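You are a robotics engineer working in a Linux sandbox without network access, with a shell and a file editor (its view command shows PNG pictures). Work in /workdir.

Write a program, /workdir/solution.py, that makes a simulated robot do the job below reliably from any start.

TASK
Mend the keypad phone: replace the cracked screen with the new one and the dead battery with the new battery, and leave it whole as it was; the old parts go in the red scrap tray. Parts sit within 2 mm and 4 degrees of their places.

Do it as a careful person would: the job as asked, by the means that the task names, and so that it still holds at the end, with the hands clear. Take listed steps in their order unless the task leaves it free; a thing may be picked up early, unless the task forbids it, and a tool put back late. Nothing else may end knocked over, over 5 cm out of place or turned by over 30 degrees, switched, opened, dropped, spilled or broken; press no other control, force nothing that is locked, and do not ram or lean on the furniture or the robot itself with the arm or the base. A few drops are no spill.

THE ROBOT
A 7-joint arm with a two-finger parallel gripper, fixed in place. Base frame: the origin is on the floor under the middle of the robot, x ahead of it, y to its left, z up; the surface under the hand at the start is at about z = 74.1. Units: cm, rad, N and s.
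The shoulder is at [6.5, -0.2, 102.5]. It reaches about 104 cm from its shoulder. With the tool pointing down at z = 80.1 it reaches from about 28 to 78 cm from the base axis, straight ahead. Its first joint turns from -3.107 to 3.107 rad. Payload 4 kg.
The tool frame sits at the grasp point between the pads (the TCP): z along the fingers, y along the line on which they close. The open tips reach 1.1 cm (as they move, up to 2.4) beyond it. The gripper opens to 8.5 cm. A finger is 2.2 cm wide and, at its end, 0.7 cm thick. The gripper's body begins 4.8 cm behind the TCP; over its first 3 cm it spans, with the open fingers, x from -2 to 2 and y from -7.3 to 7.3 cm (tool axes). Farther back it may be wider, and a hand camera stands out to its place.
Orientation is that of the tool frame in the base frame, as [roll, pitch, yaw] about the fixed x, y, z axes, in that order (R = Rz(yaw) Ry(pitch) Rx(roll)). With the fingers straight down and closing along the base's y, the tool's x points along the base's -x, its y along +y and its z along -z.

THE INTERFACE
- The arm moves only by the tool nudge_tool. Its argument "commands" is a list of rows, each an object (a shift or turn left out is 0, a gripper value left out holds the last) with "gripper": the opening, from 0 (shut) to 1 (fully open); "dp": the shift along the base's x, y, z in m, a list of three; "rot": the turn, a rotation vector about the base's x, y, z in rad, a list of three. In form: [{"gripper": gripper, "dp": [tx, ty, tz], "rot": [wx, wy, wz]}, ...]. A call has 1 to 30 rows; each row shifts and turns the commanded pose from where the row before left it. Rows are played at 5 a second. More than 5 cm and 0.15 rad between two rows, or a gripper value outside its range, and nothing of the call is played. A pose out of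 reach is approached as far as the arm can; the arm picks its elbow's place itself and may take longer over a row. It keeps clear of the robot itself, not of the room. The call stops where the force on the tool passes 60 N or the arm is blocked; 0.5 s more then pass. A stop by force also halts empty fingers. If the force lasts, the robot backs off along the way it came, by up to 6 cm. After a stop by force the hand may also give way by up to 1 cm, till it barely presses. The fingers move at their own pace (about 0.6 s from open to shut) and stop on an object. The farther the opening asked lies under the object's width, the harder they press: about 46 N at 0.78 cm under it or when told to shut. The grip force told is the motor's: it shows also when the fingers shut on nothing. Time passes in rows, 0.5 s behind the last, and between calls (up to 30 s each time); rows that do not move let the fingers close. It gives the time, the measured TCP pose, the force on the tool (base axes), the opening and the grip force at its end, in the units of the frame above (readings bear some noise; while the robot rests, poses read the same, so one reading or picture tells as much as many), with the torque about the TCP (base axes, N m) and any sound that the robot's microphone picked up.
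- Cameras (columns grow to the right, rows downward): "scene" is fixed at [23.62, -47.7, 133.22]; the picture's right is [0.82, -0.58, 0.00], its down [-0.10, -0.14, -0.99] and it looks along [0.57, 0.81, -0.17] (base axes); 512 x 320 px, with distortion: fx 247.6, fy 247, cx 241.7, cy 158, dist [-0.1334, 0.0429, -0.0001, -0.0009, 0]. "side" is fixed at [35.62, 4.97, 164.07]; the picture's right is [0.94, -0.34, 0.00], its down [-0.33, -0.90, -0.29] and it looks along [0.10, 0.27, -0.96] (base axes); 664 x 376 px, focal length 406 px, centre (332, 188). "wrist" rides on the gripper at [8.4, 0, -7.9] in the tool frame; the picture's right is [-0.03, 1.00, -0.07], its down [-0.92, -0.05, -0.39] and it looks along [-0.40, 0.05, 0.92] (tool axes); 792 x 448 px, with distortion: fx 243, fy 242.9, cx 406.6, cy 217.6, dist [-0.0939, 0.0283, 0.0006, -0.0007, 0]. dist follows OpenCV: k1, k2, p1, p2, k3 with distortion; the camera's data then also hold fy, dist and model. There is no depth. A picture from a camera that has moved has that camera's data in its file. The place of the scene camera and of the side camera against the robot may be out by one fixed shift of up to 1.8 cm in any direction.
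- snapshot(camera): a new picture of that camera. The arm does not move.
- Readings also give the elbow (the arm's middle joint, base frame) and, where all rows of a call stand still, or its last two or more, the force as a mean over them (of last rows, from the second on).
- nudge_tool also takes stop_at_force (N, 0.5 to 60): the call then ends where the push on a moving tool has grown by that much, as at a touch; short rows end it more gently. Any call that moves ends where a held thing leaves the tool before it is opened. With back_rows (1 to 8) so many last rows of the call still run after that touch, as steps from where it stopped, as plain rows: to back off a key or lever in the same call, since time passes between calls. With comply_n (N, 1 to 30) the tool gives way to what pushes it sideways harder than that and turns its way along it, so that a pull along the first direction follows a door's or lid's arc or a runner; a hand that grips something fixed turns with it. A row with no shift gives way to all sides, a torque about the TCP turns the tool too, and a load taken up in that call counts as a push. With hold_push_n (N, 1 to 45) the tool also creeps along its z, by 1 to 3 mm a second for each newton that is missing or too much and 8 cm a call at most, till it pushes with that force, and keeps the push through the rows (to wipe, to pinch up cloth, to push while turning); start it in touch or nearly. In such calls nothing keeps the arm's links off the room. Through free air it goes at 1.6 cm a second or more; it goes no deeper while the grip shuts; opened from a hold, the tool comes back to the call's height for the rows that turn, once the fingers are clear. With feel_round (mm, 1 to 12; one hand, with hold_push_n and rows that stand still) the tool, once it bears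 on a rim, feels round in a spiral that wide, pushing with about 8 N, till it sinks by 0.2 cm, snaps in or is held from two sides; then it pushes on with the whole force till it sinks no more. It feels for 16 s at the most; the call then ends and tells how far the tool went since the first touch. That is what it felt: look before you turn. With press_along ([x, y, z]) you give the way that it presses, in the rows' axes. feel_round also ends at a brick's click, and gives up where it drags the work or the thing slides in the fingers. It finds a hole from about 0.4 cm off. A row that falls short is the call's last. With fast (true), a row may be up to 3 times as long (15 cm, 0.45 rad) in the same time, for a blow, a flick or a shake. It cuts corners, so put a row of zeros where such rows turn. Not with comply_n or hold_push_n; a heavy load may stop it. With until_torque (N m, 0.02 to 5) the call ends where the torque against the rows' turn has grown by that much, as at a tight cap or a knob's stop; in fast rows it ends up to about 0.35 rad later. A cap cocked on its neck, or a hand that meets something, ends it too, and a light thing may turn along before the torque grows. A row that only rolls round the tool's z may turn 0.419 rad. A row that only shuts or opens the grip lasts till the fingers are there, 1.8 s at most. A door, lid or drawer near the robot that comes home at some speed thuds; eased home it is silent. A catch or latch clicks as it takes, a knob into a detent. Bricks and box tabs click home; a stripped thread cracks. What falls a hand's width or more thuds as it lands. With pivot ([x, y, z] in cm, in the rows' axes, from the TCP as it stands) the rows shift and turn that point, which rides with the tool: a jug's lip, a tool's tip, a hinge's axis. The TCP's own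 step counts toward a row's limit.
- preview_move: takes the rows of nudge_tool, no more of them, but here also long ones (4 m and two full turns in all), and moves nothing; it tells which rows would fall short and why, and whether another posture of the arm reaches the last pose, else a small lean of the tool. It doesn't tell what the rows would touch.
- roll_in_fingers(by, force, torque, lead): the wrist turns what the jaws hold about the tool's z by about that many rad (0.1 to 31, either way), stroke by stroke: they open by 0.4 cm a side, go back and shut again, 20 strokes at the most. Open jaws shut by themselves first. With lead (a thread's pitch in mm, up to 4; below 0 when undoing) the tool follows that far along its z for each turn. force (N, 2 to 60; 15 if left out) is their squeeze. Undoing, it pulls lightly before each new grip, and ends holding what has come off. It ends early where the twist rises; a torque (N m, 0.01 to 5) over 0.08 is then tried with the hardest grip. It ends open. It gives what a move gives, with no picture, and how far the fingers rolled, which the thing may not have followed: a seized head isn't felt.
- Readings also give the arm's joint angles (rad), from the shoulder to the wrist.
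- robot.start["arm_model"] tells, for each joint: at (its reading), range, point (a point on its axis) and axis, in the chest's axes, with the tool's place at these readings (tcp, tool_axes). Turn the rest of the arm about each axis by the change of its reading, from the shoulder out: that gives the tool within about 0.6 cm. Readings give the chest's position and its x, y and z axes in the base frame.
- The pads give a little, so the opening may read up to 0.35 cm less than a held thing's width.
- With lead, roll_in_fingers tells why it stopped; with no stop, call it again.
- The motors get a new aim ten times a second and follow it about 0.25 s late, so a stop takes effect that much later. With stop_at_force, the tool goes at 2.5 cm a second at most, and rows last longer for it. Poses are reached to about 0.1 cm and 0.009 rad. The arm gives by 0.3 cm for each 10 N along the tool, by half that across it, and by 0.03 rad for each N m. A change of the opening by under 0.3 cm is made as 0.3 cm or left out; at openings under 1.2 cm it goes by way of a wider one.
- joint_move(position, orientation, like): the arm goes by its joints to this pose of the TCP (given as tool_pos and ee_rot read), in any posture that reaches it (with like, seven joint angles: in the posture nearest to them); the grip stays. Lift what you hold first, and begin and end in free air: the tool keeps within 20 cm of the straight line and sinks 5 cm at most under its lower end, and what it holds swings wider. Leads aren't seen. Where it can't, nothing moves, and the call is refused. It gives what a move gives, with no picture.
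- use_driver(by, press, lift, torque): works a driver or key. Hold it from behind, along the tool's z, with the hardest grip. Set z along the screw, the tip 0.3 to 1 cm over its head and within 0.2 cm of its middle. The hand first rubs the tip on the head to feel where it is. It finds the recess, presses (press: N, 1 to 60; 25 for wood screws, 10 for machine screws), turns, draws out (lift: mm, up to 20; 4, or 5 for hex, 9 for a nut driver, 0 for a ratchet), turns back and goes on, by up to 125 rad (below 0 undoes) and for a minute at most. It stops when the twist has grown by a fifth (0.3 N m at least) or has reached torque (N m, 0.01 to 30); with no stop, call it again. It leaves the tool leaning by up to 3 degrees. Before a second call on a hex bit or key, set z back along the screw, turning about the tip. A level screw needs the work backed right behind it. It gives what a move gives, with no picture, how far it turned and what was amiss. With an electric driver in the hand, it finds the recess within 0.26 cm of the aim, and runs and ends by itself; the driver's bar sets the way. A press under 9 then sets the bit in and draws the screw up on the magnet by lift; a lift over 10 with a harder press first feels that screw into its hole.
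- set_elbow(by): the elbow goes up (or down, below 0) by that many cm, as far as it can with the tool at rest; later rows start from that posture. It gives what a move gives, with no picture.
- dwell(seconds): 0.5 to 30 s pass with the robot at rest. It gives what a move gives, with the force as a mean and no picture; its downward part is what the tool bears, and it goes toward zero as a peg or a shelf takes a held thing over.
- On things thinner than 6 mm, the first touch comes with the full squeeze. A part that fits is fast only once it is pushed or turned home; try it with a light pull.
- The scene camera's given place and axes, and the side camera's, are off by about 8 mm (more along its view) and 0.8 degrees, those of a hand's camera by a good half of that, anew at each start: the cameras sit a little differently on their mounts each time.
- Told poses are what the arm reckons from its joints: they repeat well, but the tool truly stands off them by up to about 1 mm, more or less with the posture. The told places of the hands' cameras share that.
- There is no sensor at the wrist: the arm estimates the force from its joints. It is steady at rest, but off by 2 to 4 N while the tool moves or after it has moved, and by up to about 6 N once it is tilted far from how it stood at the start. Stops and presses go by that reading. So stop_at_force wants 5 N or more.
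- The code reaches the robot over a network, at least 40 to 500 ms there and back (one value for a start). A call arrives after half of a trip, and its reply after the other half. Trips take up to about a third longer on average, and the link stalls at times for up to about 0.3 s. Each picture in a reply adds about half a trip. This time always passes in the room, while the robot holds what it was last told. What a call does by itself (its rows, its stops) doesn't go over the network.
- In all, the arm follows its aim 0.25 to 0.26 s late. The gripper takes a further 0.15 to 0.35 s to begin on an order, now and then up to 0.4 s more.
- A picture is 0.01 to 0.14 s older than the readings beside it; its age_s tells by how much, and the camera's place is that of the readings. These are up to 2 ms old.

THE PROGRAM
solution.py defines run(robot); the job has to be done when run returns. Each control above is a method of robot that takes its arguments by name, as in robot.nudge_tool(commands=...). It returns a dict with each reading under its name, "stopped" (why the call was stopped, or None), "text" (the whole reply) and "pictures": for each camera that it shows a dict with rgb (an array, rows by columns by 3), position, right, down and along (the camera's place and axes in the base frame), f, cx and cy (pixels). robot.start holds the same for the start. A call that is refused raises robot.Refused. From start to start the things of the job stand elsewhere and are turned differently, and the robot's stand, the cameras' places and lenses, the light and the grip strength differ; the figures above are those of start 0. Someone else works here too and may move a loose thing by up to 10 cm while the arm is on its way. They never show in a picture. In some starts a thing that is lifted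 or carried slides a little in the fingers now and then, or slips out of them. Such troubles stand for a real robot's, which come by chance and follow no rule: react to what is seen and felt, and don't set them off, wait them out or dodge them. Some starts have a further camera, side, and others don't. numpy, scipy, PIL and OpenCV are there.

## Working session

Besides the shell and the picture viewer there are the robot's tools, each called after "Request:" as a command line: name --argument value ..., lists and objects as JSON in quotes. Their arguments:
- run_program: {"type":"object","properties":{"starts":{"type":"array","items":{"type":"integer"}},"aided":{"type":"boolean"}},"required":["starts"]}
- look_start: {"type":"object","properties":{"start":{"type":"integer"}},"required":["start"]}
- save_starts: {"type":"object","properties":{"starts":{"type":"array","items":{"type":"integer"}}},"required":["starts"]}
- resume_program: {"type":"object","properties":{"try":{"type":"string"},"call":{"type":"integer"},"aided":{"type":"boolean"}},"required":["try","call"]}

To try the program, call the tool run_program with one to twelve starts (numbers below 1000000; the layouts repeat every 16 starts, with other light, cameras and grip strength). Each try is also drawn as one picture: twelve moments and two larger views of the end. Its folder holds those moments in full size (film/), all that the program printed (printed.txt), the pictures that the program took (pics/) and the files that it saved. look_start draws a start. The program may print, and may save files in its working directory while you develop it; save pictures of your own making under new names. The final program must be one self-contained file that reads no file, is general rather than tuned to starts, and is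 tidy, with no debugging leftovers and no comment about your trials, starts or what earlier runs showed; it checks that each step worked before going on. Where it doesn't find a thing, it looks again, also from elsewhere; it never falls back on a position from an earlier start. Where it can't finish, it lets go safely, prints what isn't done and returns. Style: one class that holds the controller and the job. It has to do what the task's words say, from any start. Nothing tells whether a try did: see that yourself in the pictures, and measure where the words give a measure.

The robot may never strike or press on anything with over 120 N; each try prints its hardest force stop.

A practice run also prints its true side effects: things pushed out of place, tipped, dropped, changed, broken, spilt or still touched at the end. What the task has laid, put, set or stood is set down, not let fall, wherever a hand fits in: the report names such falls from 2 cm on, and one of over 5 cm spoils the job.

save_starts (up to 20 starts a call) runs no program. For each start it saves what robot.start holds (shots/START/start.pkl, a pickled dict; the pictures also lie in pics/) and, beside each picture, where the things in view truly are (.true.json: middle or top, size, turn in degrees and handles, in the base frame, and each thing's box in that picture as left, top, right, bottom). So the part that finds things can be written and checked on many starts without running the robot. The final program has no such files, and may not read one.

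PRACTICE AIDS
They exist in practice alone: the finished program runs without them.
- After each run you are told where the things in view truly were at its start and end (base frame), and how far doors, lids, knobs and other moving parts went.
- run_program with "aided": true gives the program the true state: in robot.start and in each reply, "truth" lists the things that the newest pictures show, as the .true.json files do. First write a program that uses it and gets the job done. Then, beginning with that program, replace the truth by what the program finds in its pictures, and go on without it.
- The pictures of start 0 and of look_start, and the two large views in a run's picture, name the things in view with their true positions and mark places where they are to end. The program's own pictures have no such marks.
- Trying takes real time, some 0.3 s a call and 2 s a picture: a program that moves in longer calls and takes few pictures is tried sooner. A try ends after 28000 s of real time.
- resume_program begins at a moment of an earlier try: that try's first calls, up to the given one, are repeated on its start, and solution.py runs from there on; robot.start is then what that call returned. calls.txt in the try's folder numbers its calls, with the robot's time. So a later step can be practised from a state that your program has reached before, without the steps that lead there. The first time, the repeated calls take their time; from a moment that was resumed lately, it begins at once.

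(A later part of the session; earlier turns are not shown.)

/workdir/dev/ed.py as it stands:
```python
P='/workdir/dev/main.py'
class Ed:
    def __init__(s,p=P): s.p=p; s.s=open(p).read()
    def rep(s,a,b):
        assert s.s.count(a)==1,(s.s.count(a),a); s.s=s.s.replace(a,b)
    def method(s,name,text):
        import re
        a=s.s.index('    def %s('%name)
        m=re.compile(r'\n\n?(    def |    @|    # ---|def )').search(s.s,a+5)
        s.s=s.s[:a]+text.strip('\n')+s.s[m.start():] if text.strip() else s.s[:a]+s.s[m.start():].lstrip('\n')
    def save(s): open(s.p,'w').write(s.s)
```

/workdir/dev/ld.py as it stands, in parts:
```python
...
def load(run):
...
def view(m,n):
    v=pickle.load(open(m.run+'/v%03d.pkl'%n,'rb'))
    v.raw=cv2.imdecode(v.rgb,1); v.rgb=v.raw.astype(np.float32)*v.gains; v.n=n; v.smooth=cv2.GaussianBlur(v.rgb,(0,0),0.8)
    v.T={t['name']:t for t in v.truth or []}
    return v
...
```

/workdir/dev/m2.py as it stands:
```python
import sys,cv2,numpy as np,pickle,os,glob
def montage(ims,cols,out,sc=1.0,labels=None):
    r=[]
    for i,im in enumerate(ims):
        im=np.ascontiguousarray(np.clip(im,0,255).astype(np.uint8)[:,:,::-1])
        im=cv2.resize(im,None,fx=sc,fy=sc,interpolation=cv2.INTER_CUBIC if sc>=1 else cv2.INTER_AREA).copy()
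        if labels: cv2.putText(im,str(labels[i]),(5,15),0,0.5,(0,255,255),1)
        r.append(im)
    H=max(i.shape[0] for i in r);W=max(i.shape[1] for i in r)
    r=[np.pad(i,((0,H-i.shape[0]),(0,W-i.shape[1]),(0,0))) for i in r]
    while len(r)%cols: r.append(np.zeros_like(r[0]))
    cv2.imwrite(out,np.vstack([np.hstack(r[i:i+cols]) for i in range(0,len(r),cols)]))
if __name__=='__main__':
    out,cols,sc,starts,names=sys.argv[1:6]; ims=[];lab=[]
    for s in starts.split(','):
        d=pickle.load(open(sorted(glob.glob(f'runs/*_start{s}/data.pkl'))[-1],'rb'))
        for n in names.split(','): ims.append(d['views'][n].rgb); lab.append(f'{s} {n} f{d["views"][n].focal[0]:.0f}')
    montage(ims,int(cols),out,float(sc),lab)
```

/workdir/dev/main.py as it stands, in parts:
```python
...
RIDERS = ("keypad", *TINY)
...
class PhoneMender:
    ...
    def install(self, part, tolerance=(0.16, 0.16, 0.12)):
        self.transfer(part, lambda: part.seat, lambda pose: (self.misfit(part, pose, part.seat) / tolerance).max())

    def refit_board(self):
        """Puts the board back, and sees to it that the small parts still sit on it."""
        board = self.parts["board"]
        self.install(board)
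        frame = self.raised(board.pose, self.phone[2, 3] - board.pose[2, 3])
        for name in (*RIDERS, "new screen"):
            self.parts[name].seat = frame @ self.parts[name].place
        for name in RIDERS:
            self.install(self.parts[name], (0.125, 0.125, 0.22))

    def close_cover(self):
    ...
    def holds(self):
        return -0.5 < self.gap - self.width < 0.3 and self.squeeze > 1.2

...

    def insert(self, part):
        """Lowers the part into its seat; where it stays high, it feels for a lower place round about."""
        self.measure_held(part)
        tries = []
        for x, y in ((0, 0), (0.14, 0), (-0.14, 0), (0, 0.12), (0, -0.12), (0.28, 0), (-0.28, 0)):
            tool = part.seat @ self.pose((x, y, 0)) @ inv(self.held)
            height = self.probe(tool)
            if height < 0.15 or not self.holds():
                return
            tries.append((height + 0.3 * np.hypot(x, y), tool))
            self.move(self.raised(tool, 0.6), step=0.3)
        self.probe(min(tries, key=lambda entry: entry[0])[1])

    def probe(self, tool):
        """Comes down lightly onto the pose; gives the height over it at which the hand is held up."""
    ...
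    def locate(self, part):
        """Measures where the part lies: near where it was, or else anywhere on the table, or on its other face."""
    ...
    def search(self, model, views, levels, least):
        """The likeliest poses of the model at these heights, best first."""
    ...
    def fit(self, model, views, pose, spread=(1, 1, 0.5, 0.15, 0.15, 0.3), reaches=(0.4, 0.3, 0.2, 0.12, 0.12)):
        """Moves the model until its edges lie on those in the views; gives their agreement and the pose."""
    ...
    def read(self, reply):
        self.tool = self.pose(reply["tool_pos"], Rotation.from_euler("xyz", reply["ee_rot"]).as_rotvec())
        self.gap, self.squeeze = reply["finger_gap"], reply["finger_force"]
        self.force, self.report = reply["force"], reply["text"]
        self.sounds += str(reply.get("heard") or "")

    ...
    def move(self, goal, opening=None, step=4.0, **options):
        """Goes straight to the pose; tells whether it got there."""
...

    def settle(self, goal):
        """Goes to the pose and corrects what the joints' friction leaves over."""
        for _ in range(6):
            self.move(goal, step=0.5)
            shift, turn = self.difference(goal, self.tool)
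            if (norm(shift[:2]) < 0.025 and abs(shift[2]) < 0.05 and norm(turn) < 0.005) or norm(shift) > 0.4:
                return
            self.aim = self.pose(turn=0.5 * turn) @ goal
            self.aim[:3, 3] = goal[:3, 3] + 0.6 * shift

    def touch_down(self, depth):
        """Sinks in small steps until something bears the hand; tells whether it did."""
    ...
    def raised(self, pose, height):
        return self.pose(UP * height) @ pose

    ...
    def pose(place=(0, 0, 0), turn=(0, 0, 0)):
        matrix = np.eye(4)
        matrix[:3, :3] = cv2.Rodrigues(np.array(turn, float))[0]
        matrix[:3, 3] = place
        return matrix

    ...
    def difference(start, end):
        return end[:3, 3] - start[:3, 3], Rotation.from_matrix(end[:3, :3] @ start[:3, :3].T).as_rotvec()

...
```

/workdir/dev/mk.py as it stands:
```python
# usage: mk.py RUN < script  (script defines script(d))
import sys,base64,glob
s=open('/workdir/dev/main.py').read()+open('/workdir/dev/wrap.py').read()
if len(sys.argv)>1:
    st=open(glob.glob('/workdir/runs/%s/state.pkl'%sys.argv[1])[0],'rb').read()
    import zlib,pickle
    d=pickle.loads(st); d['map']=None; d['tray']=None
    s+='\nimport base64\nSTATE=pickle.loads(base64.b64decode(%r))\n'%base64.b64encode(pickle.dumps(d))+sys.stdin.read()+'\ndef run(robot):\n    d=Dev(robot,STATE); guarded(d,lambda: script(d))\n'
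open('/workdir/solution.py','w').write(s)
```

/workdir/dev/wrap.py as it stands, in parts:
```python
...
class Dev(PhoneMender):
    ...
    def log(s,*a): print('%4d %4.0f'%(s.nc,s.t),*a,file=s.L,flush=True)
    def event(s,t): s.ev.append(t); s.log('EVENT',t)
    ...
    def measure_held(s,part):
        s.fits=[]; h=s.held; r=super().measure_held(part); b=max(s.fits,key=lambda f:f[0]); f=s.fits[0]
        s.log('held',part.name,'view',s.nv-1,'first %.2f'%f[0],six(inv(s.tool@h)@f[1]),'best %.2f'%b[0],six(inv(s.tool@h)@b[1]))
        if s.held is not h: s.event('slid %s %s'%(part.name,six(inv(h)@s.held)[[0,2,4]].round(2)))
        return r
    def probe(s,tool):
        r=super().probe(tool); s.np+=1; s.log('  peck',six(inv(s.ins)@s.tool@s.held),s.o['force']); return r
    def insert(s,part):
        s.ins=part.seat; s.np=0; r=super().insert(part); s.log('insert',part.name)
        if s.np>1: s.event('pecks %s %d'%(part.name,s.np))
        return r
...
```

```bash
cd /workdir/dev; rm -rf ../runs/*/pics; grep -n "board\|calib\|peck" ../runs/049_start166/log.txt | cut -c1-220
```

```text
2:  35   56 calibrate True scale 0.988 [-0.11  0.21 -0.89 -0.01 -0.   -0.  ] [47.93 43.1  78.23  0.    0.    0.74] f 259.4
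17: 167  222 inspect board True views [33, 34, 35] first 0.79 best 0.79 seat [-0.008 -0.041 -0.027  0.     0.     0.002] h 4.22 moved [-0.01 -0.04 -0.03] true [ 0.05 -0.04 -0.19] 0
18: 167  222 grasp board [0 0 0] cost 6.9 [ 1.88  0.    1.48  0.    0.   -0.  ]
19: 180  239 pick board True view 36 gap-w -0.04 ff 76.4 lag 0.11 [-0.9, -0.3, 1.9]
20: 180  239 carry board to [  4.65 -14.24  -1.71   0.     0.    -0.2 ]
21: 185  245 held board view 37 first 0.80 [-0.16 -0.02  0.   -0.    0.02  0.  ] best 0.80 [-0.16 -0.02  0.   -0.    0.02  0.  ]
22: 192  255 set_down board [ 0.04 -0.07 -0.02  0.    0.    0.  ] [0.1, -0.8, 1.5]
23: 206  270 inspect board True views [38, 39, 40] first 0.82 best 0.82 out [  4.69  -14.264  -2.53    0.      0.     -0.202] h 1.72 moved [0.01 0.05 0.03] true [ 0.07 -0.04 -0.19] 0
35: 299  404   peck [ 0.05  0.02 -0.02  0.01 -0.   -0.  ] [-1.7, -1.1, 4.2]
38: 322  428 inspect board True views [62, 63, 64] first 0.80 best 0.80 out [  4.664 -14.269  -2.517   0.      0.     -0.202] h 1.73 moved [-0.02 -0.01  0.01] true [ 0.06 -0.06 -0.18] 0
39: 322  428 grasp board [0 0 0] cost 6.9 [ 1.88 -0.    1.48  0.   -0.    0.  ]
40: 335  446 pick board True view 65 gap-w -0.04 ff 75.5 lag 0.09 [-1.4, 0.1, 3.9]
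41: 335  446 carry board to [0.   0.   0.83 0.   0.   0.  ]
42: 340  453 held board view 66 first 0.69 [ 0.03 -0.01  0.    0.   -0.03 -0.  ] best 0.69 [ 0.03 -0.01  0.    0.   -0.03 -0.  ]
43: 345  460   peck [0.01 0.03 0.27 0.   0.01 0.  ] [-1.4, -0.9, 6.4]
44: 353  470   peck [ 0.02  0.01  0.24  0.    0.01 -0.  ] [-9.4, -8.4, 7.2]
45: 358  477   peck [ 0.25 -0.02  0.62  0.    0.   -0.  ] [-0.1, -1.6, 7.7]
46: 361  482   peck [ 0.35  0.14  0.59  0.    0.   -0.  ] [-1.2, -0.8, 6.1]
47: 364  486   peck [ 0.35 -0.14  0.59  0.    0.01  0.  ] [0.1, -0.3, 6.3]
48: 367  491   peck [ 0.57 -0.03  0.4   0.   -0.01 -0.  ] [-0.2, -0.6, 3.2]
49: 370  496   peck [ 0.02 -0.05  0.2   0.   -0.01 -0.  ] [0.6, -0.3, 2.0]
50: 373  501   peck [ 0.33  0.    0.57  0.    0.   -0.  ] [-0.6, -0.5, 7.0]
51: 373  501 insert board
52: 373  501 EVENT pecks board 8
53: 387  517 inspect board True views [67, 68, 69] first 0.80 best 0.80 seat [ 0.328 -0.044  0.412  0.     0.     0.   ] h 4.66 moved [-0.   -0.05 -0.16] true [ 0.1  -0.02 -0.25] 0
54: 387  517 grasp board [ 0.  -0.1  0. ] cost 7.5 [ 1.89  0.    1.58 -0.    0.1  -0.  ]
55: 394  526 pick board False view 70 gap-w 0.80 ff 0.1 lag 0.26 [-0.5, 0.7, 1.6]
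56: 394  526 EVENT pick failed board
57: 406  540 inspect board True views [71, 72, 73] first 0.81 best 0.81 seat [ 0.307 -0.033  0.414  0.     0.     0.001] h 4.66 moved [-0.02  0.01  0.  ] true [ 0.07 -0.02 -0.25] 0
58: 406  540 grasp board [ 0.   0.  -1.5] cost 12.3 [ 0.38 -0.    1.48  0.    0.    0.  ]
59: 413  549 pick board False view 74 gap-w 0.80 ff 0.1 lag 0.42 [0.2, -0.7, 0.6]
60: 413  549 EVENT pick failed board
61: 425  562 inspect board True views [75, 76, 77] first 0.81 best 0.81 seat [ 0.323 -0.045  0.415  0.     0.     0.   ] h 4.66 moved [ 0.02 -0.01  0.  ] true [ 0.09 -0.02 -0.25] 0
62: 425  562 grasp board [ 0.   0.3 -0.4] cost 17.3 [ 1.23 -0.    1.71  0.   -0.3   0.  ]
63: 432  571 pick board False view 78 gap-w 0.80 ff 0.2 lag 0.33 [-0.8, -1.3, 1.0]
64: 432  571 EVENT pick failed board
65: 444  583 inspect board True views [79, 80, 81] first 0.81 best 0.81 seat [ 0.312 -0.029  0.45   0.     0.    -0.   ] h 4.70 moved [-0.01  0.02  0.04] true [ 0.08 -0.02 -0.21] 0
66: 444  583 grasp board [ 0.   0.3 -1.5] cost 22.9 [ 0.13 -0.    1.71 -0.   -0.3   0.  ]
67: 451  592 pick board False view 82 gap-w 0.80 ff 0.0 lag 0.34 [0.0, -1.4, 0.4]
68: 451  592 EVENT pick failed board
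69: 462  604 inspect board True views [83, 84, 85] first 0.82 best 0.82 seat [ 0.314 -0.037  0.381  0.     0.    -0.   ] h 4.63 moved [ 0.   -0.01 -0.07] true [ 0.08 -0.02 -0.28] 0
70: 462  604 grasp board [ 0.  -0.2 -0.4] cost 26.6 [ 1.51  0.    1.66  0.    0.2  -0.  ]
71: 469  613 pick board False view 86 gap-w 0.80 ff 0.1 lag 0.30 [0.7, 0.1, 1.1]
72: 469  613 EVENT pick failed board
73: 481  626 inspect board True views [87, 88, 89] first 0.80 best 0.80 seat [ 0.323 -0.055  0.438  0.     0.    -0.001] h 4.69 moved [ 0.01 -0.02  0.06] true [ 0.1  -0.03 -0.23] 0
74: 481  626 grasp board [ 0.  -0.2 -1.5] cost 33.4 [0.41 0.   1.66 0.   0.2  0.  ]
75: 488  635 pick board False view 90 gap-w 0.80 ff 0.1 lag 0.34 [-0.3, -0.3, 2.4]
76: 488  635 EVENT pick failed board
77: 500  648 inspect board True views [91, 92, 93] first 0.81 best 0.81 seat [ 0.319 -0.033  0.45   0.     0.    -0.   ] h 4.70 moved [-0.    0.02  0.01] true [ 0.08 -0.01 -0.21] 0
79: 501  650 EVENT BAD main board [0.2 0.2 0.5] 0.0 0
```

```bash
cd /workdir/dev; grep -n "def close_cover" -A18 main.py | head -30; cat > t4.py <<'E'
from ld import *
from itertools import product
from multiprocessing import Pool
def f(r):
    out=[]
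    try: m=load(r.split('/')[-1])
    except Exception: return out
    L=open(r+'/log.txt').read().split('\n')
    for i,l in enumerate(L):
        g=re.search(r'held (.*?) view (\d+)',l)
        if not g: continue
        part=m.parts[g[1]]; v=view(m,int(g[2])); exp=v.tool@v.held
        nxt=[x for x in L[i+1:i+4] if 'peck' in x or 'set_down' in x]
        z=float(re.search(r'\[(.*?)\]',nxt[0])[1].split()[2]) if nxt else np.nan
        s0,p0=m.fit(part.model,[v],exp,(0.3,0.03,0,0,0.02,0),(0.2,0.12,0.12))
        sc=[m.fit(part.model,[v],exp@m.pose((0,0,-s)),(0.3,0.03,0,0,0.02,0),(0.2,0.12,0.12))[0] for s in (0.15,0.3,0.45,0.6)]
        out.append((g[1],r.split('/')[-1],s0,sc,z,'slid' in L[i+1]))
    return out
if __name__=='__main__':
    cv2.setNumThreads(1)
    R=sorted(glob.glob('/workdir/runs/0[34][3-9]_start1??'))+glob.glob('/workdir/runs/016_start65')+glob.glob('/workdir/runs/016_start54')
    A=sum(Pool(4).map(f,R),[])
    print(len(A))
    for n,r,s0,sc,z,sl in sorted(A):
        if max(sc)>s0+0.02 or z>0.14 or sl: print(n,r,'%.2f'%s0,np.array(sc).round(2),'peck z',z,'SLID' if sl else '')
E
OMP_NUM_THREADS=1 timeout 500 python t4.py
```

```text
145:    def close_cover(self):
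146-        """The cover hides whatever it knocks out of place, so unless it goes on smoothly it comes off again."""
147-        cover = self.parts["cover"]
148-        for attempt in range(6):
149-            if self.over_holder(cover.pose[:3, 3], 2):
150-                self.open_cover()
151-            self.refit_board()
152-            self.install(self.parts["new screen"])
153-            self.locate(cover)
154-            self.sounds, self.touches = "", 0
155-            self.bring(cover, cover.seat)
156-            seated = self.misfit(cover, self.locate(cover), cover.seat).max() < 0.25 + 0.04 * attempt
157-            if seated and 0 < self.touches <= 1 + 3 * attempt and self.press_cover() and self.looks_whole():
158-                return
159-        raise RuntimeError("the phone doesn't close as it should")
160-
161-    def press_cover(self):
162-        """Presses the cover home with the fingertips, harder and harder until it has snapped."""
163-        self.touch_cover()
362
board 016_start65 0.57 [0.56 0.51 0.41 0.38] peck z 0.16 
board 016_start65 0.63 [0.59 0.44 0.38 0.39] peck z 0.24 
board 016_start65 0.63 [0.62 0.42 0.38 0.39] peck z 0.29 
board 016_start65 0.71 [0.75 0.72 0.67 0.65] peck z -0.09 SLID
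board 033_start104 0.75 [0.73 0.43 0.35 0.34] peck z 0.35 
board 033_start105 0.80 [0.84 0.47 0.43 0.41] peck z 0.06 
board 033_start107 0.77 [0.82 0.72 0.45 0.39] peck z 0.13 
board 049_start166 0.69 [0.76 0.45 0.41 0.36] peck z 0.27 
cover 016_start65 0.89 [0.76 0.53 0.42 0.45] peck z 0.34 
cover 033_start101 0.25 [0.39 0.53 0.55 0.67] peck z -0.03 SLID
cover 034_start117 0.37 [0.38 0.41 0.59 0.71] peck z -0.03 SLID
cover 048_start155 0.33 [0.42 0.42 0.5  0.44] peck z 0.44 SLID
new battery 016_start54 0.37 [0.85 0.88 0.9  0.88] peck z 0.1 SLID
new battery 033_start100 0.69 [0.71 0.37 0.35 0.34] peck z 0.15 
new battery 033_start101 0.78 [0.81 0.75 0.4  0.33] peck z 0.05 
new battery 034_start115 0.85 [0.88 0.88 0.83 0.54] peck z 0.11 
new battery 034_start116 0.86 [0.84 0.38 0.35 0.37] peck z 0.15 
new battery 034_start117 0.69 [0.8  0.85 0.88 0.5 ] peck z 0.02 SLID
new battery 035_start126 0.65 [0.78 0.8  0.77 0.42] peck z 0.22 
new battery 035_start128 0.86 [0.9  0.62 0.37 0.34] peck z 0.08 
new battery 035_start129 0.84 [0.87 0.89 0.87 0.56] peck z 0.33 
new battery 035_start133 0.84 [0.81 0.41 0.35 0.26] peck z 0.22 
new battery 048_start155 0.91 [0.92 0.89 0.81 0.68] peck z 0.22 
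new screen 034_start113 0.78 [0.59 0.54 0.39 0.4 ] peck z 0.15 
new screen 037_start142 0.84 [0.72 0.73 0.55 0.49] peck z 0.25 
new screen 037_start145 0.76 [0.8  0.85 0.53 0.53] peck z 0.13 
new screen 048_start160 0.72 [0.69 0.55 0.37 0.36] peck z 0.28 
```

```bash
cd /workdir/dev; cat > e.py <<'E'
from ed import Ed
e=Ed()
e.method('settle','''    def settle(self, goal):
        """Goes to the pose and corrects what the joints' friction leaves over, unless something is in the way."""
        for _ in range(6):
            if not self.move(goal, step=0.5) or norm(self.force) > 9:
                return
            shift, turn = self.difference(goal, self.tool)
            if norm(shift[:2]) < 0.025 and abs(shift[2]) < 0.05 and norm(turn) < 0.005:
                return
            self.aim = self.pose(turn=0.5 * turn) @ goal
            self.aim[:3, 3] = goal[:3, 3] + 0.6 * shift
''')
e.method('insert','''    def insert(self, part):
        """Lowers the part into its seat; where it stays high, it feels for a lower place round about."""
        self.measure_held(part)
        tries, clear = [], 0.6
        for x, y in ((0, 0), (0.14, 0), (-0.14, 0), (0, 0.12), (0, -0.12), (0.28, 0), (-0.28, 0)):
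            tool = part.seat @ self.pose((x, y, 0)) @ inv(self.held)
            height = self.probe(tool, clear)
            if height < 0.15 or not self.holds():
                return
            tries.append((height + 0.3 * np.hypot(x, y), tool))
            clear = tries[0][0] + 0.55
            self.move(self.raised(tool, clear), step=0.3)
        self.probe(min(tries, key=lambda entry: entry[0])[1], clear)
''')
e.method('probe','''    def probe(self, tool, clear):
        """Comes down lightly from that far over the pose; gives the height at which the hand is held up."""
        self.settle(self.raised(tool, clear))
        self.move(self.raised(tool, -0.17), step=0.12)
        self.touches += 1
        return self.tool[2, 3] - tool[2, 3]
''')
e.rep('''        for name in RIDERS:
            self.install(self.parts[name], (0.125, 0.125, 0.22))
''','''        self.install_riders()

    def install_riders(self):
        for name in RIDERS:
            self.install(self.parts[name], (0.125, 0.125, 0.22))
''')
e.rep('''            self.refit_board()
            self.install(self.parts["new screen"])
            self.locate(cover)''','''            self.install(self.parts["new screen"])
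            self.install_riders()
            self.locate(cover)''')
e.save()
e=Ed('wrap.py')
e.rep('''    def probe(s,tool):
        r=super().probe(tool)''','''    def probe(s,*a):
        r=super().probe(*a)''')
e.rep('''    def insert(s,part):''','''    def settle(s,g):
        n=s.nc; r=super().settle(g); d=s.difference(g,s.tool)[0]
        if norm(d)>0.12: s.event('unsettled@%d %s %d'%(s.nc,d,norm(s.force)))
        return r
    def looks_whole(s):
        r=super().looks_whole()
        if not r: s.event('NOT WHOLE')
        return r
    def insert(s,part):''')
e.save()
E
python e.py && python mk.py
```

```text
(no output)
```

Request:
run_program --starts '[155,166,160]' --aided true

```text
start 155: the program ran to its end; ended at 806 s after 645 calls; force stops 0; side effects: none; picture: runs/050_start155/film.png
truly, at the start (base frame, cm): new battery middle [59.7, 48.1, 75.4], turned -55.0 degrees; new screen middle [55.0, 54.4, 75.4], turned -54.0 degrees; keypad middle [38.0, 46.6, 78.9], turned -32.0 degrees; front cover middle [39.4, 48.8, 78.4], turned -32.0 degrees; cracked screen middle [40.6, 50.6, 78.7], turned -32.0 degrees; scrap tray top [19.0, 49.5, 74.5], turned -52.0 degrees
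truly, at the end (base frame, cm): new battery middle [39.0, 48.1, 77.9], turned -32.0 degrees; new screen middle [40.5, 50.6, 78.7], turned -32.0 degrees; keypad middle [38.1, 46.5, 78.9], turned -32.0 degrees; front cover middle [39.4, 48.8, 78.4], turned -33.0 degrees; cracked screen middle [17.1, 51.8, 74.7], turned -52.0 degrees; dead battery middle [20.8, 47.1, 74.9], turned -52.0 degrees; scrap tray top [19.0, 49.5, 74.5], turned -52.0 degrees; red scrap tray middle [19.0, 49.5, 75.3], turned -52.0 degrees; parts rest middle [27.0, 73.1, 74.7], turned -63.0 degrees; spares rest middle [55.9, 51.8, 74.6], turned -69.0 degrees
The phone is mended and the old parts are in the scrap tray.
cpu 50 picks 10 unsettled@294 [ 0.05 -0.09 -0.08] 1

start 166: the program ran to its end; ended at 800 s after 611 calls; force stops 0; side effects: none; picture: runs/050_start166/film.png
truly, at the start (base frame, cm): new battery middle [57.6, 13.3, 75.3], turned -86.0 degrees; new screen middle [56.9, 21.3, 76.1], turned -86.0 degrees; keypad middle [45.9, 41.3, 79.7], turned -48.0 degrees; front cover middle [47.9, 43.1, 79.2], turned -48.0 degrees; cracked screen middle [49.5, 44.6, 79.5], turned -48.0 degrees; scrap tray top [32.5, 51.7, 75.3], turned -25.0 degrees; red scrap tray middle [32.5, 51.7, 76.2], turned -25.0 degrees
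truly, at the end (base frame, cm): new battery middle [47.3, 42.6, 78.7], turned -48.0 degrees; new screen middle [49.6, 44.6, 79.5], turned -48.0 degrees; keypad middle [45.9, 41.3, 79.7], turned -48.0 degrees; front cover middle [47.9, 43.1, 79.2], turned -48.0 degrees; cracked screen middle [29.8, 52.9, 75.5], turned -25.0 degrees; dead battery middle [35.2, 50.5, 75.7], turned -25.0 degrees; scrap tray top [32.5, 51.7, 75.3], turned -25.0 degrees; red scrap tray middle [32.5, 51.7, 76.2], turned -25.0 degrees; parts rest middle [42.5, 63.9, 75.4], turned -48.0 degrees; spares rest middle [59.2, 18.9, 75.4], turned -34.0 degrees
The phone is mended and the old parts are in the scrap tray.
cpu 48 picks 8 pecks new battery 8

start 160: the program ran to its end; ended at 653 s after 557 calls; force stops 0; side effects: none; picture: runs/050_start160/film.png
truly, at the start (base frame, cm): new battery middle [53.9, 16.6, 75.3], turned -68.0 degrees; new screen middle [50.8, 23.7, 75.0], turned -67.0 degrees; keypad middle [41.6, 35.1, 78.9], turned -44.0 degrees; front cover middle [43.4, 37.0, 78.4], turned -44.0 degrees; cracked screen middle [44.9, 38.6, 78.7], turned -44.0 degrees; scrap tray top [26.5, 48.9, 74.5], turned 3.0 degrees; red scrap tray middle [26.5, 48.9, 75.3], turned 3.0 degrees; spares rest middle [54.9, 21.1, 74.6], turned -69.0 degrees; parts rest middle [36.6, 59.0, 74.6], turned -40.0 degrees
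truly, at the end (base frame, cm): new battery middle [42.9, 36.5, 77.9], turned -44.0 degrees; new screen middle [45.0, 38.6, 78.7], turned -45.0 degrees; keypad middle [41.6, 35.2, 78.9], turned -45.0 degrees; front cover middle [43.4, 37.0, 78.4], turned -44.0 degrees; cracked screen middle [23.7, 48.8, 74.7], turned 3.0 degrees; dead battery middle [29.3, 49.2, 74.9], turned 3.0 degrees; scrap tray top [26.5, 49.0, 74.5], turned 3.0 degrees; red scrap tray middle [26.5, 49.0, 75.3], turned 3.0 degrees; parts rest middle [36.6, 59.0, 74.6], turned -40.0 degrees; spares rest middle [54.9, 21.2, 74.6], turned -69.0 degrees; leaflet middle [66.0, 50.9, 87.7], turned -49.0 degrees
The phone is mended and the old parts are in the scrap tray.
cpu 51 picks 8
```

```bash
cd /workdir/dev; rm -rf ../runs/*/pics; grep -n "new battery\|peck" ../runs/050_start166/log.txt | cut -c1-200; grep -n "grasp\|carry\|EVENT\|held" ../runs/050_start155/log.txt | cut -c1-200
```

```text
30: 284  378 inspect new battery True views [54, 55, 56] first 0.94 best 0.94 out [-11.983 -28.652  -3.417   0.      0.     -0.659] h 0.00 moved [-0.08 -0.   -0.41] true [ 0.01 -0.05 -0.09] 0
31: 284  378 grasp new battery [0 0 0] cost 4.4 [0.   0.   2.46 0.   0.   0.  ]
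32: 293  392 pick new battery True view 57 gap-w -0.00 ff 15.8 lag -0.01 [0.6, 0.6, 1.5]
33: 293  392 carry new battery to [-0.8 -0.   0.   0.   0.   0. ]
34: 298  401 held new battery view 58 first 0.82 [ 0.16 -0.04  0.    0.   -0.02 -0.  ] best 0.82 [ 0.16 -0.04  0.    0.   -0.02 -0.  ]
35: 303  408   peck [ 0.04 -0.04  0.17  0.   -0.01 -0.  ] [-2.6, -1.8, 7.2]
36: 311  419   peck [ 0.16  0.    0.25 -0.   -0.   -0.  ] [-2.8, -4.5, 7.4]
37: 319  429   peck [-0.03 -0.    0.19  0.   -0.   -0.  ] [1.5, 1.2, 5.2]
38: 327  440   peck [ 0.05  0.02  0.18  0.   -0.    0.  ] [-0.2, -2.6, 7.5]
39: 335  450   peck [ 0.03 -0.03  0.2   0.   -0.   -0.  ] [-2.6, -1.8, 9.2]
40: 339  456   peck [ 0.29 -0.    0.29  0.   -0.    0.  ] [-4.0, -2.5, 7.9]
41: 347  466   peck [-0.29 -0.02  0.28  0.    0.01  0.01] [-2.4, -1.4, 8.6]
42: 352  474   peck [ 0.06 -0.01  0.15  0.   -0.    0.  ] [-1.9, -2.3, 5.8]
43: 352  474 insert new battery
44: 352  474 EVENT pecks new battery 8
45: 366  489 inspect new battery True views [59, 60, 61] first 0.94 best 0.94 seat [ 0.032 -0.021 -0.04   0.     0.    -0.   ] h 3.38 moved [-0.03 -0.01 -0.19] true [ 0.06 -0.04 -0.12] 0
51: 397  529   peck [ 0.03 -0.02 -0.01  0.01  0.   -0.  ] [-1.3, -2.2, 5.9]
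63: 484  652   peck [ 0.03 -0.   -0.04  0.    0.    0.01] [-0.1, -1.5, 5.2]
75: 545  724   peck [ 0.01  0.01 -0.05  0.   -0.    0.  ] [-0.1, -1.4, 3.8]
4:  56   78 grasp cover [0 0 0] cost 7.7 [ 0.   -0.    2.29  0.    0.    0.  ]
6:  65   90 carry cover to [ -8.   -13.    -3.41   0.     0.    -0.  ]
11: 108  144 grasp cracked screen [0 0 0] cost 3.8 [ 0.    0.    2.36  0.    0.   -0.  ]
13: 120  160 carry cracked screen to [-9.4  20.49 -3.01  0.    0.   -0.34]
18: 165  211 grasp board [0 0 0] cost 6.8 [1.84 0.   1.51 0.   0.   0.  ]
20: 178  227 carry board to [ -2.14 -13.06  -1.74   0.     0.    -0.01]
21: 183  232 held board view 37 first 0.82 [-0.11  0.02  0.    0.    0.01 -0.  ] best 0.82 [-0.11  0.02  0.    0.    0.01 -0.  ]
25: 216  268 grasp dead battery [0 0 0] cost 4.2 [ 0.    0.    2.47  0.    0.   -0.  ]
27: 223  280 carry dead battery to [-11.41  14.8   -3.01   0.     0.    -0.34]
31: 284  366 grasp new battery [0.  0.5 0. ] cost 11.5 [-0.73  0.03  2.71 -0.01 -0.5   0.  ]
32: 294  379 EVENT unsettled@294 [ 0.05 -0.09 -0.08] 1
34: 296  383 carry new battery to [ 2.   13.   -3.41  0.    0.   -0.5 ]
37: 319  416 grasp new battery [0 0 0] cost 4.2 [-0.    0.    2.47  0.    0.    0.  ]
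39: 332  433 carry new battery to [-0.78 -0.    0.    0.    0.   -0.  ]
40: 337  440 held new battery view 66 first 0.91 [-0.07  0.01 -0.    0.    0.   -0.  ] best 0.91 [-0.07  0.01 -0.    0.    0.   -0.  ]
45: 367  473 grasp board [0 0 0] cost 6.8 [ 1.84  0.    1.51  0.   -0.   -0.  ]
47: 380  490 carry board to [ 0.   -0.    0.81  0.    0.   -0.  ]
48: 385  496 held board view 74 first 0.79 [-0.08  0.    0.    0.    0.01 -0.  ] best 0.79 [-0.08  0.    0.    0.    0.01 -0.  ]
57: 454  590 grasp new screen [ 0.   0.3 -1.5] cost 13.2 [-1.78  0.    2.59 -0.   -0.3   0.  ]
59: 467  606 carry new screen to [ 2.15 -0.02  0.97  0.    0.    0.  ]
60: 472  613 held new screen view 95 first 0.69 [ 0.18  0.13 -0.    0.    0.02 -0.  ] best 0.69 [ 0.18  0.13 -0.    0.    0.02 -0.  ]
64: 492  634 grasp new screen [0 0 0] cost 3.8 [ 0.    0.    2.36  0.   -0.    0.  ]
66: 505  651 carry new screen to [ 2.15 -0.02  0.97  0.    0.    0.  ]
67: 509  654 held new screen view 100 first 0.79 [ 0.02  0.03  0.    0.   -0.05  0.  ] best 0.79 [ 0.02  0.03  0.    0.   -0.05  0.  ]
76: 554  700 grasp cover [0 0 0] cost 7.7 [ 0.   -0.    2.29  0.   -0.   -0.  ]
78: 567  718 carry cover to [ 0.   -0.    0.12  0.    0.   -0.  ]
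79: 572  726 held cover view 114 first 0.78 [-0.07  0.02 -0.   -0.    0.02  0.  ] best 0.78 [-0.07  0.02 -0.   -0.    0.02  0.  ]
```

```bash
cd /workdir/dev; sed -n 54,72p ../runs/050_start155/log.txt | cut -c1-220; cat > t5.py <<'E'
# held-pose estimate versus outcome: picture's x offset against where the part ended
import re,glob,numpy as np
np.set_printoptions(precision=2,suppress=True,linewidth=200)
rows={}
for f in sorted(glob.glob('/workdir/runs/0[345]?_start1??/log.txt')):
    L=open(f).read().split('\n')
    for i,l in enumerate(L):
        g=re.search(r'held (.*?) view \d+ first (\S+) \[(.*?)\]',l)
        if not g or 'peck' not in L[i+1]: continue
        first=np.array(g[3].split(),float); pk=np.array(re.search(r'\[(.*?)\]',L[i+1])[1].split(),float)
        n=0
        while 'peck [' in L[i+1+n]: n+=1
        ins=next((x for x in L[i:] if 'inspect '+g[1]+' True' in x),None)
        gr=[x for x in L[:i] if 'grasp '+g[1] in x][-1]; opt=np.array(re.search(r'\[(.*?)\]',gr)[1].split(),float)
        tilt=[x for x in L[:i] if 'inspect '+g[1]+' True' in x][-1].split()[-1]
        if ins: rows.setdefault(g[1],[]).append((f[14:26],first[0],first[4],pk[0],pk[2],n,np.array(re.search(r'(?:seat|out) \[(.*?)\]',ins)[1].split(),float)[:3],opt,tilt))
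for k,v in rows.items():
    a=np.array([(r[1],r[6][0]-r[3]) for r in v if r[5]==1]); print(k,len(v),'pic x mean/sd %.3f %.3f'%(a[:,0].mean(),a[:,0].std()),'true err mean/sd %.3f %.3f'%(a[:,1].mean(),a[:,1].std()),'corr %.2f'%np.corrcoef(a.T)[0,1])
    for r in v:
        if r[5]>1 or abs(r[6]).max()>0.13: print('   ',*r)
E
python t5.py
```

```text
 424  537 inspect earpiece True views [81, 82, 83] first 0.81 best 0.81 seat [-0.037 -0.002  0.008  0.     0.    -0.001] h 4.39 moved [-0.04 -0.    0.01] true [-0.06 -0.04 -0.17] 0
 445  578 inspect new screen False views [88, 89, 90] first 0.00 best 0.00
 454  590 inspect new screen True views [91, 92, 93] first 0.95 best 0.95 out [ 10.951 -10.167  -3.389   0.      0.     -0.386] h 0.99 moved [-0.22 -0.15  0.58] true [ 0.02 -0.03 -0.24] 0
 454  590 grasp new screen [ 0.   0.3 -1.5] cost 13.2 [-1.78  0.    2.59 -0.   -0.3   0.  ]
 467  606 pick new screen True view 94 gap-w 0.04 ff 31.2 lag 0.05 [-1.4, 1.1, 2.8]
 467  606 carry new screen to [ 2.15 -0.02  0.97  0.    0.    0.  ]
 472  613 held new screen view 95 first 0.69 [ 0.18  0.13 -0.    0.    0.02 -0.  ] best 0.69 [ 0.18  0.13 -0.    0.    0.02 -0.  ]
 479  622   peck [ 0.05 -0.01  0.12 -0.   -0.   -0.  ] [-1.0, 1.2, 5.5]
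 479  622 insert new screen
 492  634 inspect new screen True views [96, 97, 98] first 0.92 best 0.92 seat [0.17  0.066 0.093 0.    0.    0.05 ] h 4.47 moved [ 0.16  0.1  -0.03] true [ 0.   -0.03 -0.16] 3
 492  634 grasp new screen [0 0 0] cost 3.8 [ 0.    0.    2.36  0.   -0.    0.  ]
 505  651 pick new screen True view 99 gap-w -0.01 ff 27.3 lag -0.07 [-0.6, 2.0, 2.2]
 505  651 carry new screen to [ 2.15 -0.02  0.97  0.    0.    0.  ]
 509  654 held new screen view 100 first 0.79 [ 0.02  0.03  0.    0.   -0.05  0.  ] best 0.79 [ 0.02  0.03  0.    0.   -0.05  0.  ]
 513  659   peck [ 0.02  0.03  0.09 -0.   -0.    0.  ] [0.1, 0.9, 4.8]
 513  659 insert new screen
 527  675 inspect new screen True views [101, 102, 103] first 0.92 best 0.92 seat [-0.054  0.003 -0.029  0.     0.     0.002] h 4.35 moved [-0.03 -0.   -0.12] true [ 0.03 -0.06 -0.18] 0
 527  675 inspect new screen True views [101, 102, 103] first 0.92 best 0.92 seat [-0.054  0.003 -0.029  0.     0.     0.002] h 4.35 moved [0. 0. 0.] true [ 0.03 -0.06 -0.18] 0
 536  683 inspect keypad True views [104, 105, 106] first 0.94 best 0.94 seat [ 0.004 -0.083  0.027  0.     0.     0.004] h 4.41 moved [ 0.03 -0.02  0.05] true [-0.04 -0.   -0.33] 0
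new battery 74 pic x mean/sd -0.019 0.049 true err mean/sd -0.013 0.036 corr 0.32
    035_start126 0.14 0.02 -0.02 0.22 8 [-0.02 -0.03 -0.05] [0. 0. 0.] 0
    035_start129 0.2 -0.02 -0.0 0.33 8 [-0.07  0.01 -0.06] [0. 0. 0.] 11
    035_start133 -0.08 0.01 0.04 0.22 3 [-0.05  0.04  0.03] [0. 0. 0.] 14
    048_start155 0.08 -0.03 -0.01 0.22 3 [-0.03  0.03 -0.03] [ 0.   0.3 -1.5] 19
    050_start166 0.16 -0.02 0.04 0.17 8 [ 0.03 -0.02 -0.04] [0. 0. 0.] 0
board 75 pic x mean/sd -0.065 0.040 true err mean/sd -0.024 0.038 corr 0.28
    033_start104 -0.04 0.01 -0.01 0.35 8 [-0.01 -0.06 -0.02] [0.  0.  0.4] 0
    049_start166 0.03 -0.03 0.01 0.27 8 [ 0.33 -0.04  0.41] [0. 0. 0.] 0
new screen 76 pic x mean/sd -0.019 0.051 true err mean/sd -0.023 0.050 corr 0.22
    037_start142 -0.1 0.04 0.03 0.25 8 [-0.08 -0.05 -0.02] [0. 0. 0.] 0
    048_start160 0.05 0.01 0.06 0.28 6 [ 0.02  0.05 -0.03] [ 0.  -0.1  0. ] 17
    050_start155 0.18 0.02 0.05 0.12 1 [0.17 0.07 0.09] [ 0.   0.3 -1.5] 0
cover 58 pic x mean/sd -0.029 0.036 true err mean/sd -0.017 0.033 corr 0.59
    048_start149 -0.05 0.01 0.01 -0.05 1 [ 0.01  0.01 -0.15] [0. 0. 0.] 0
```

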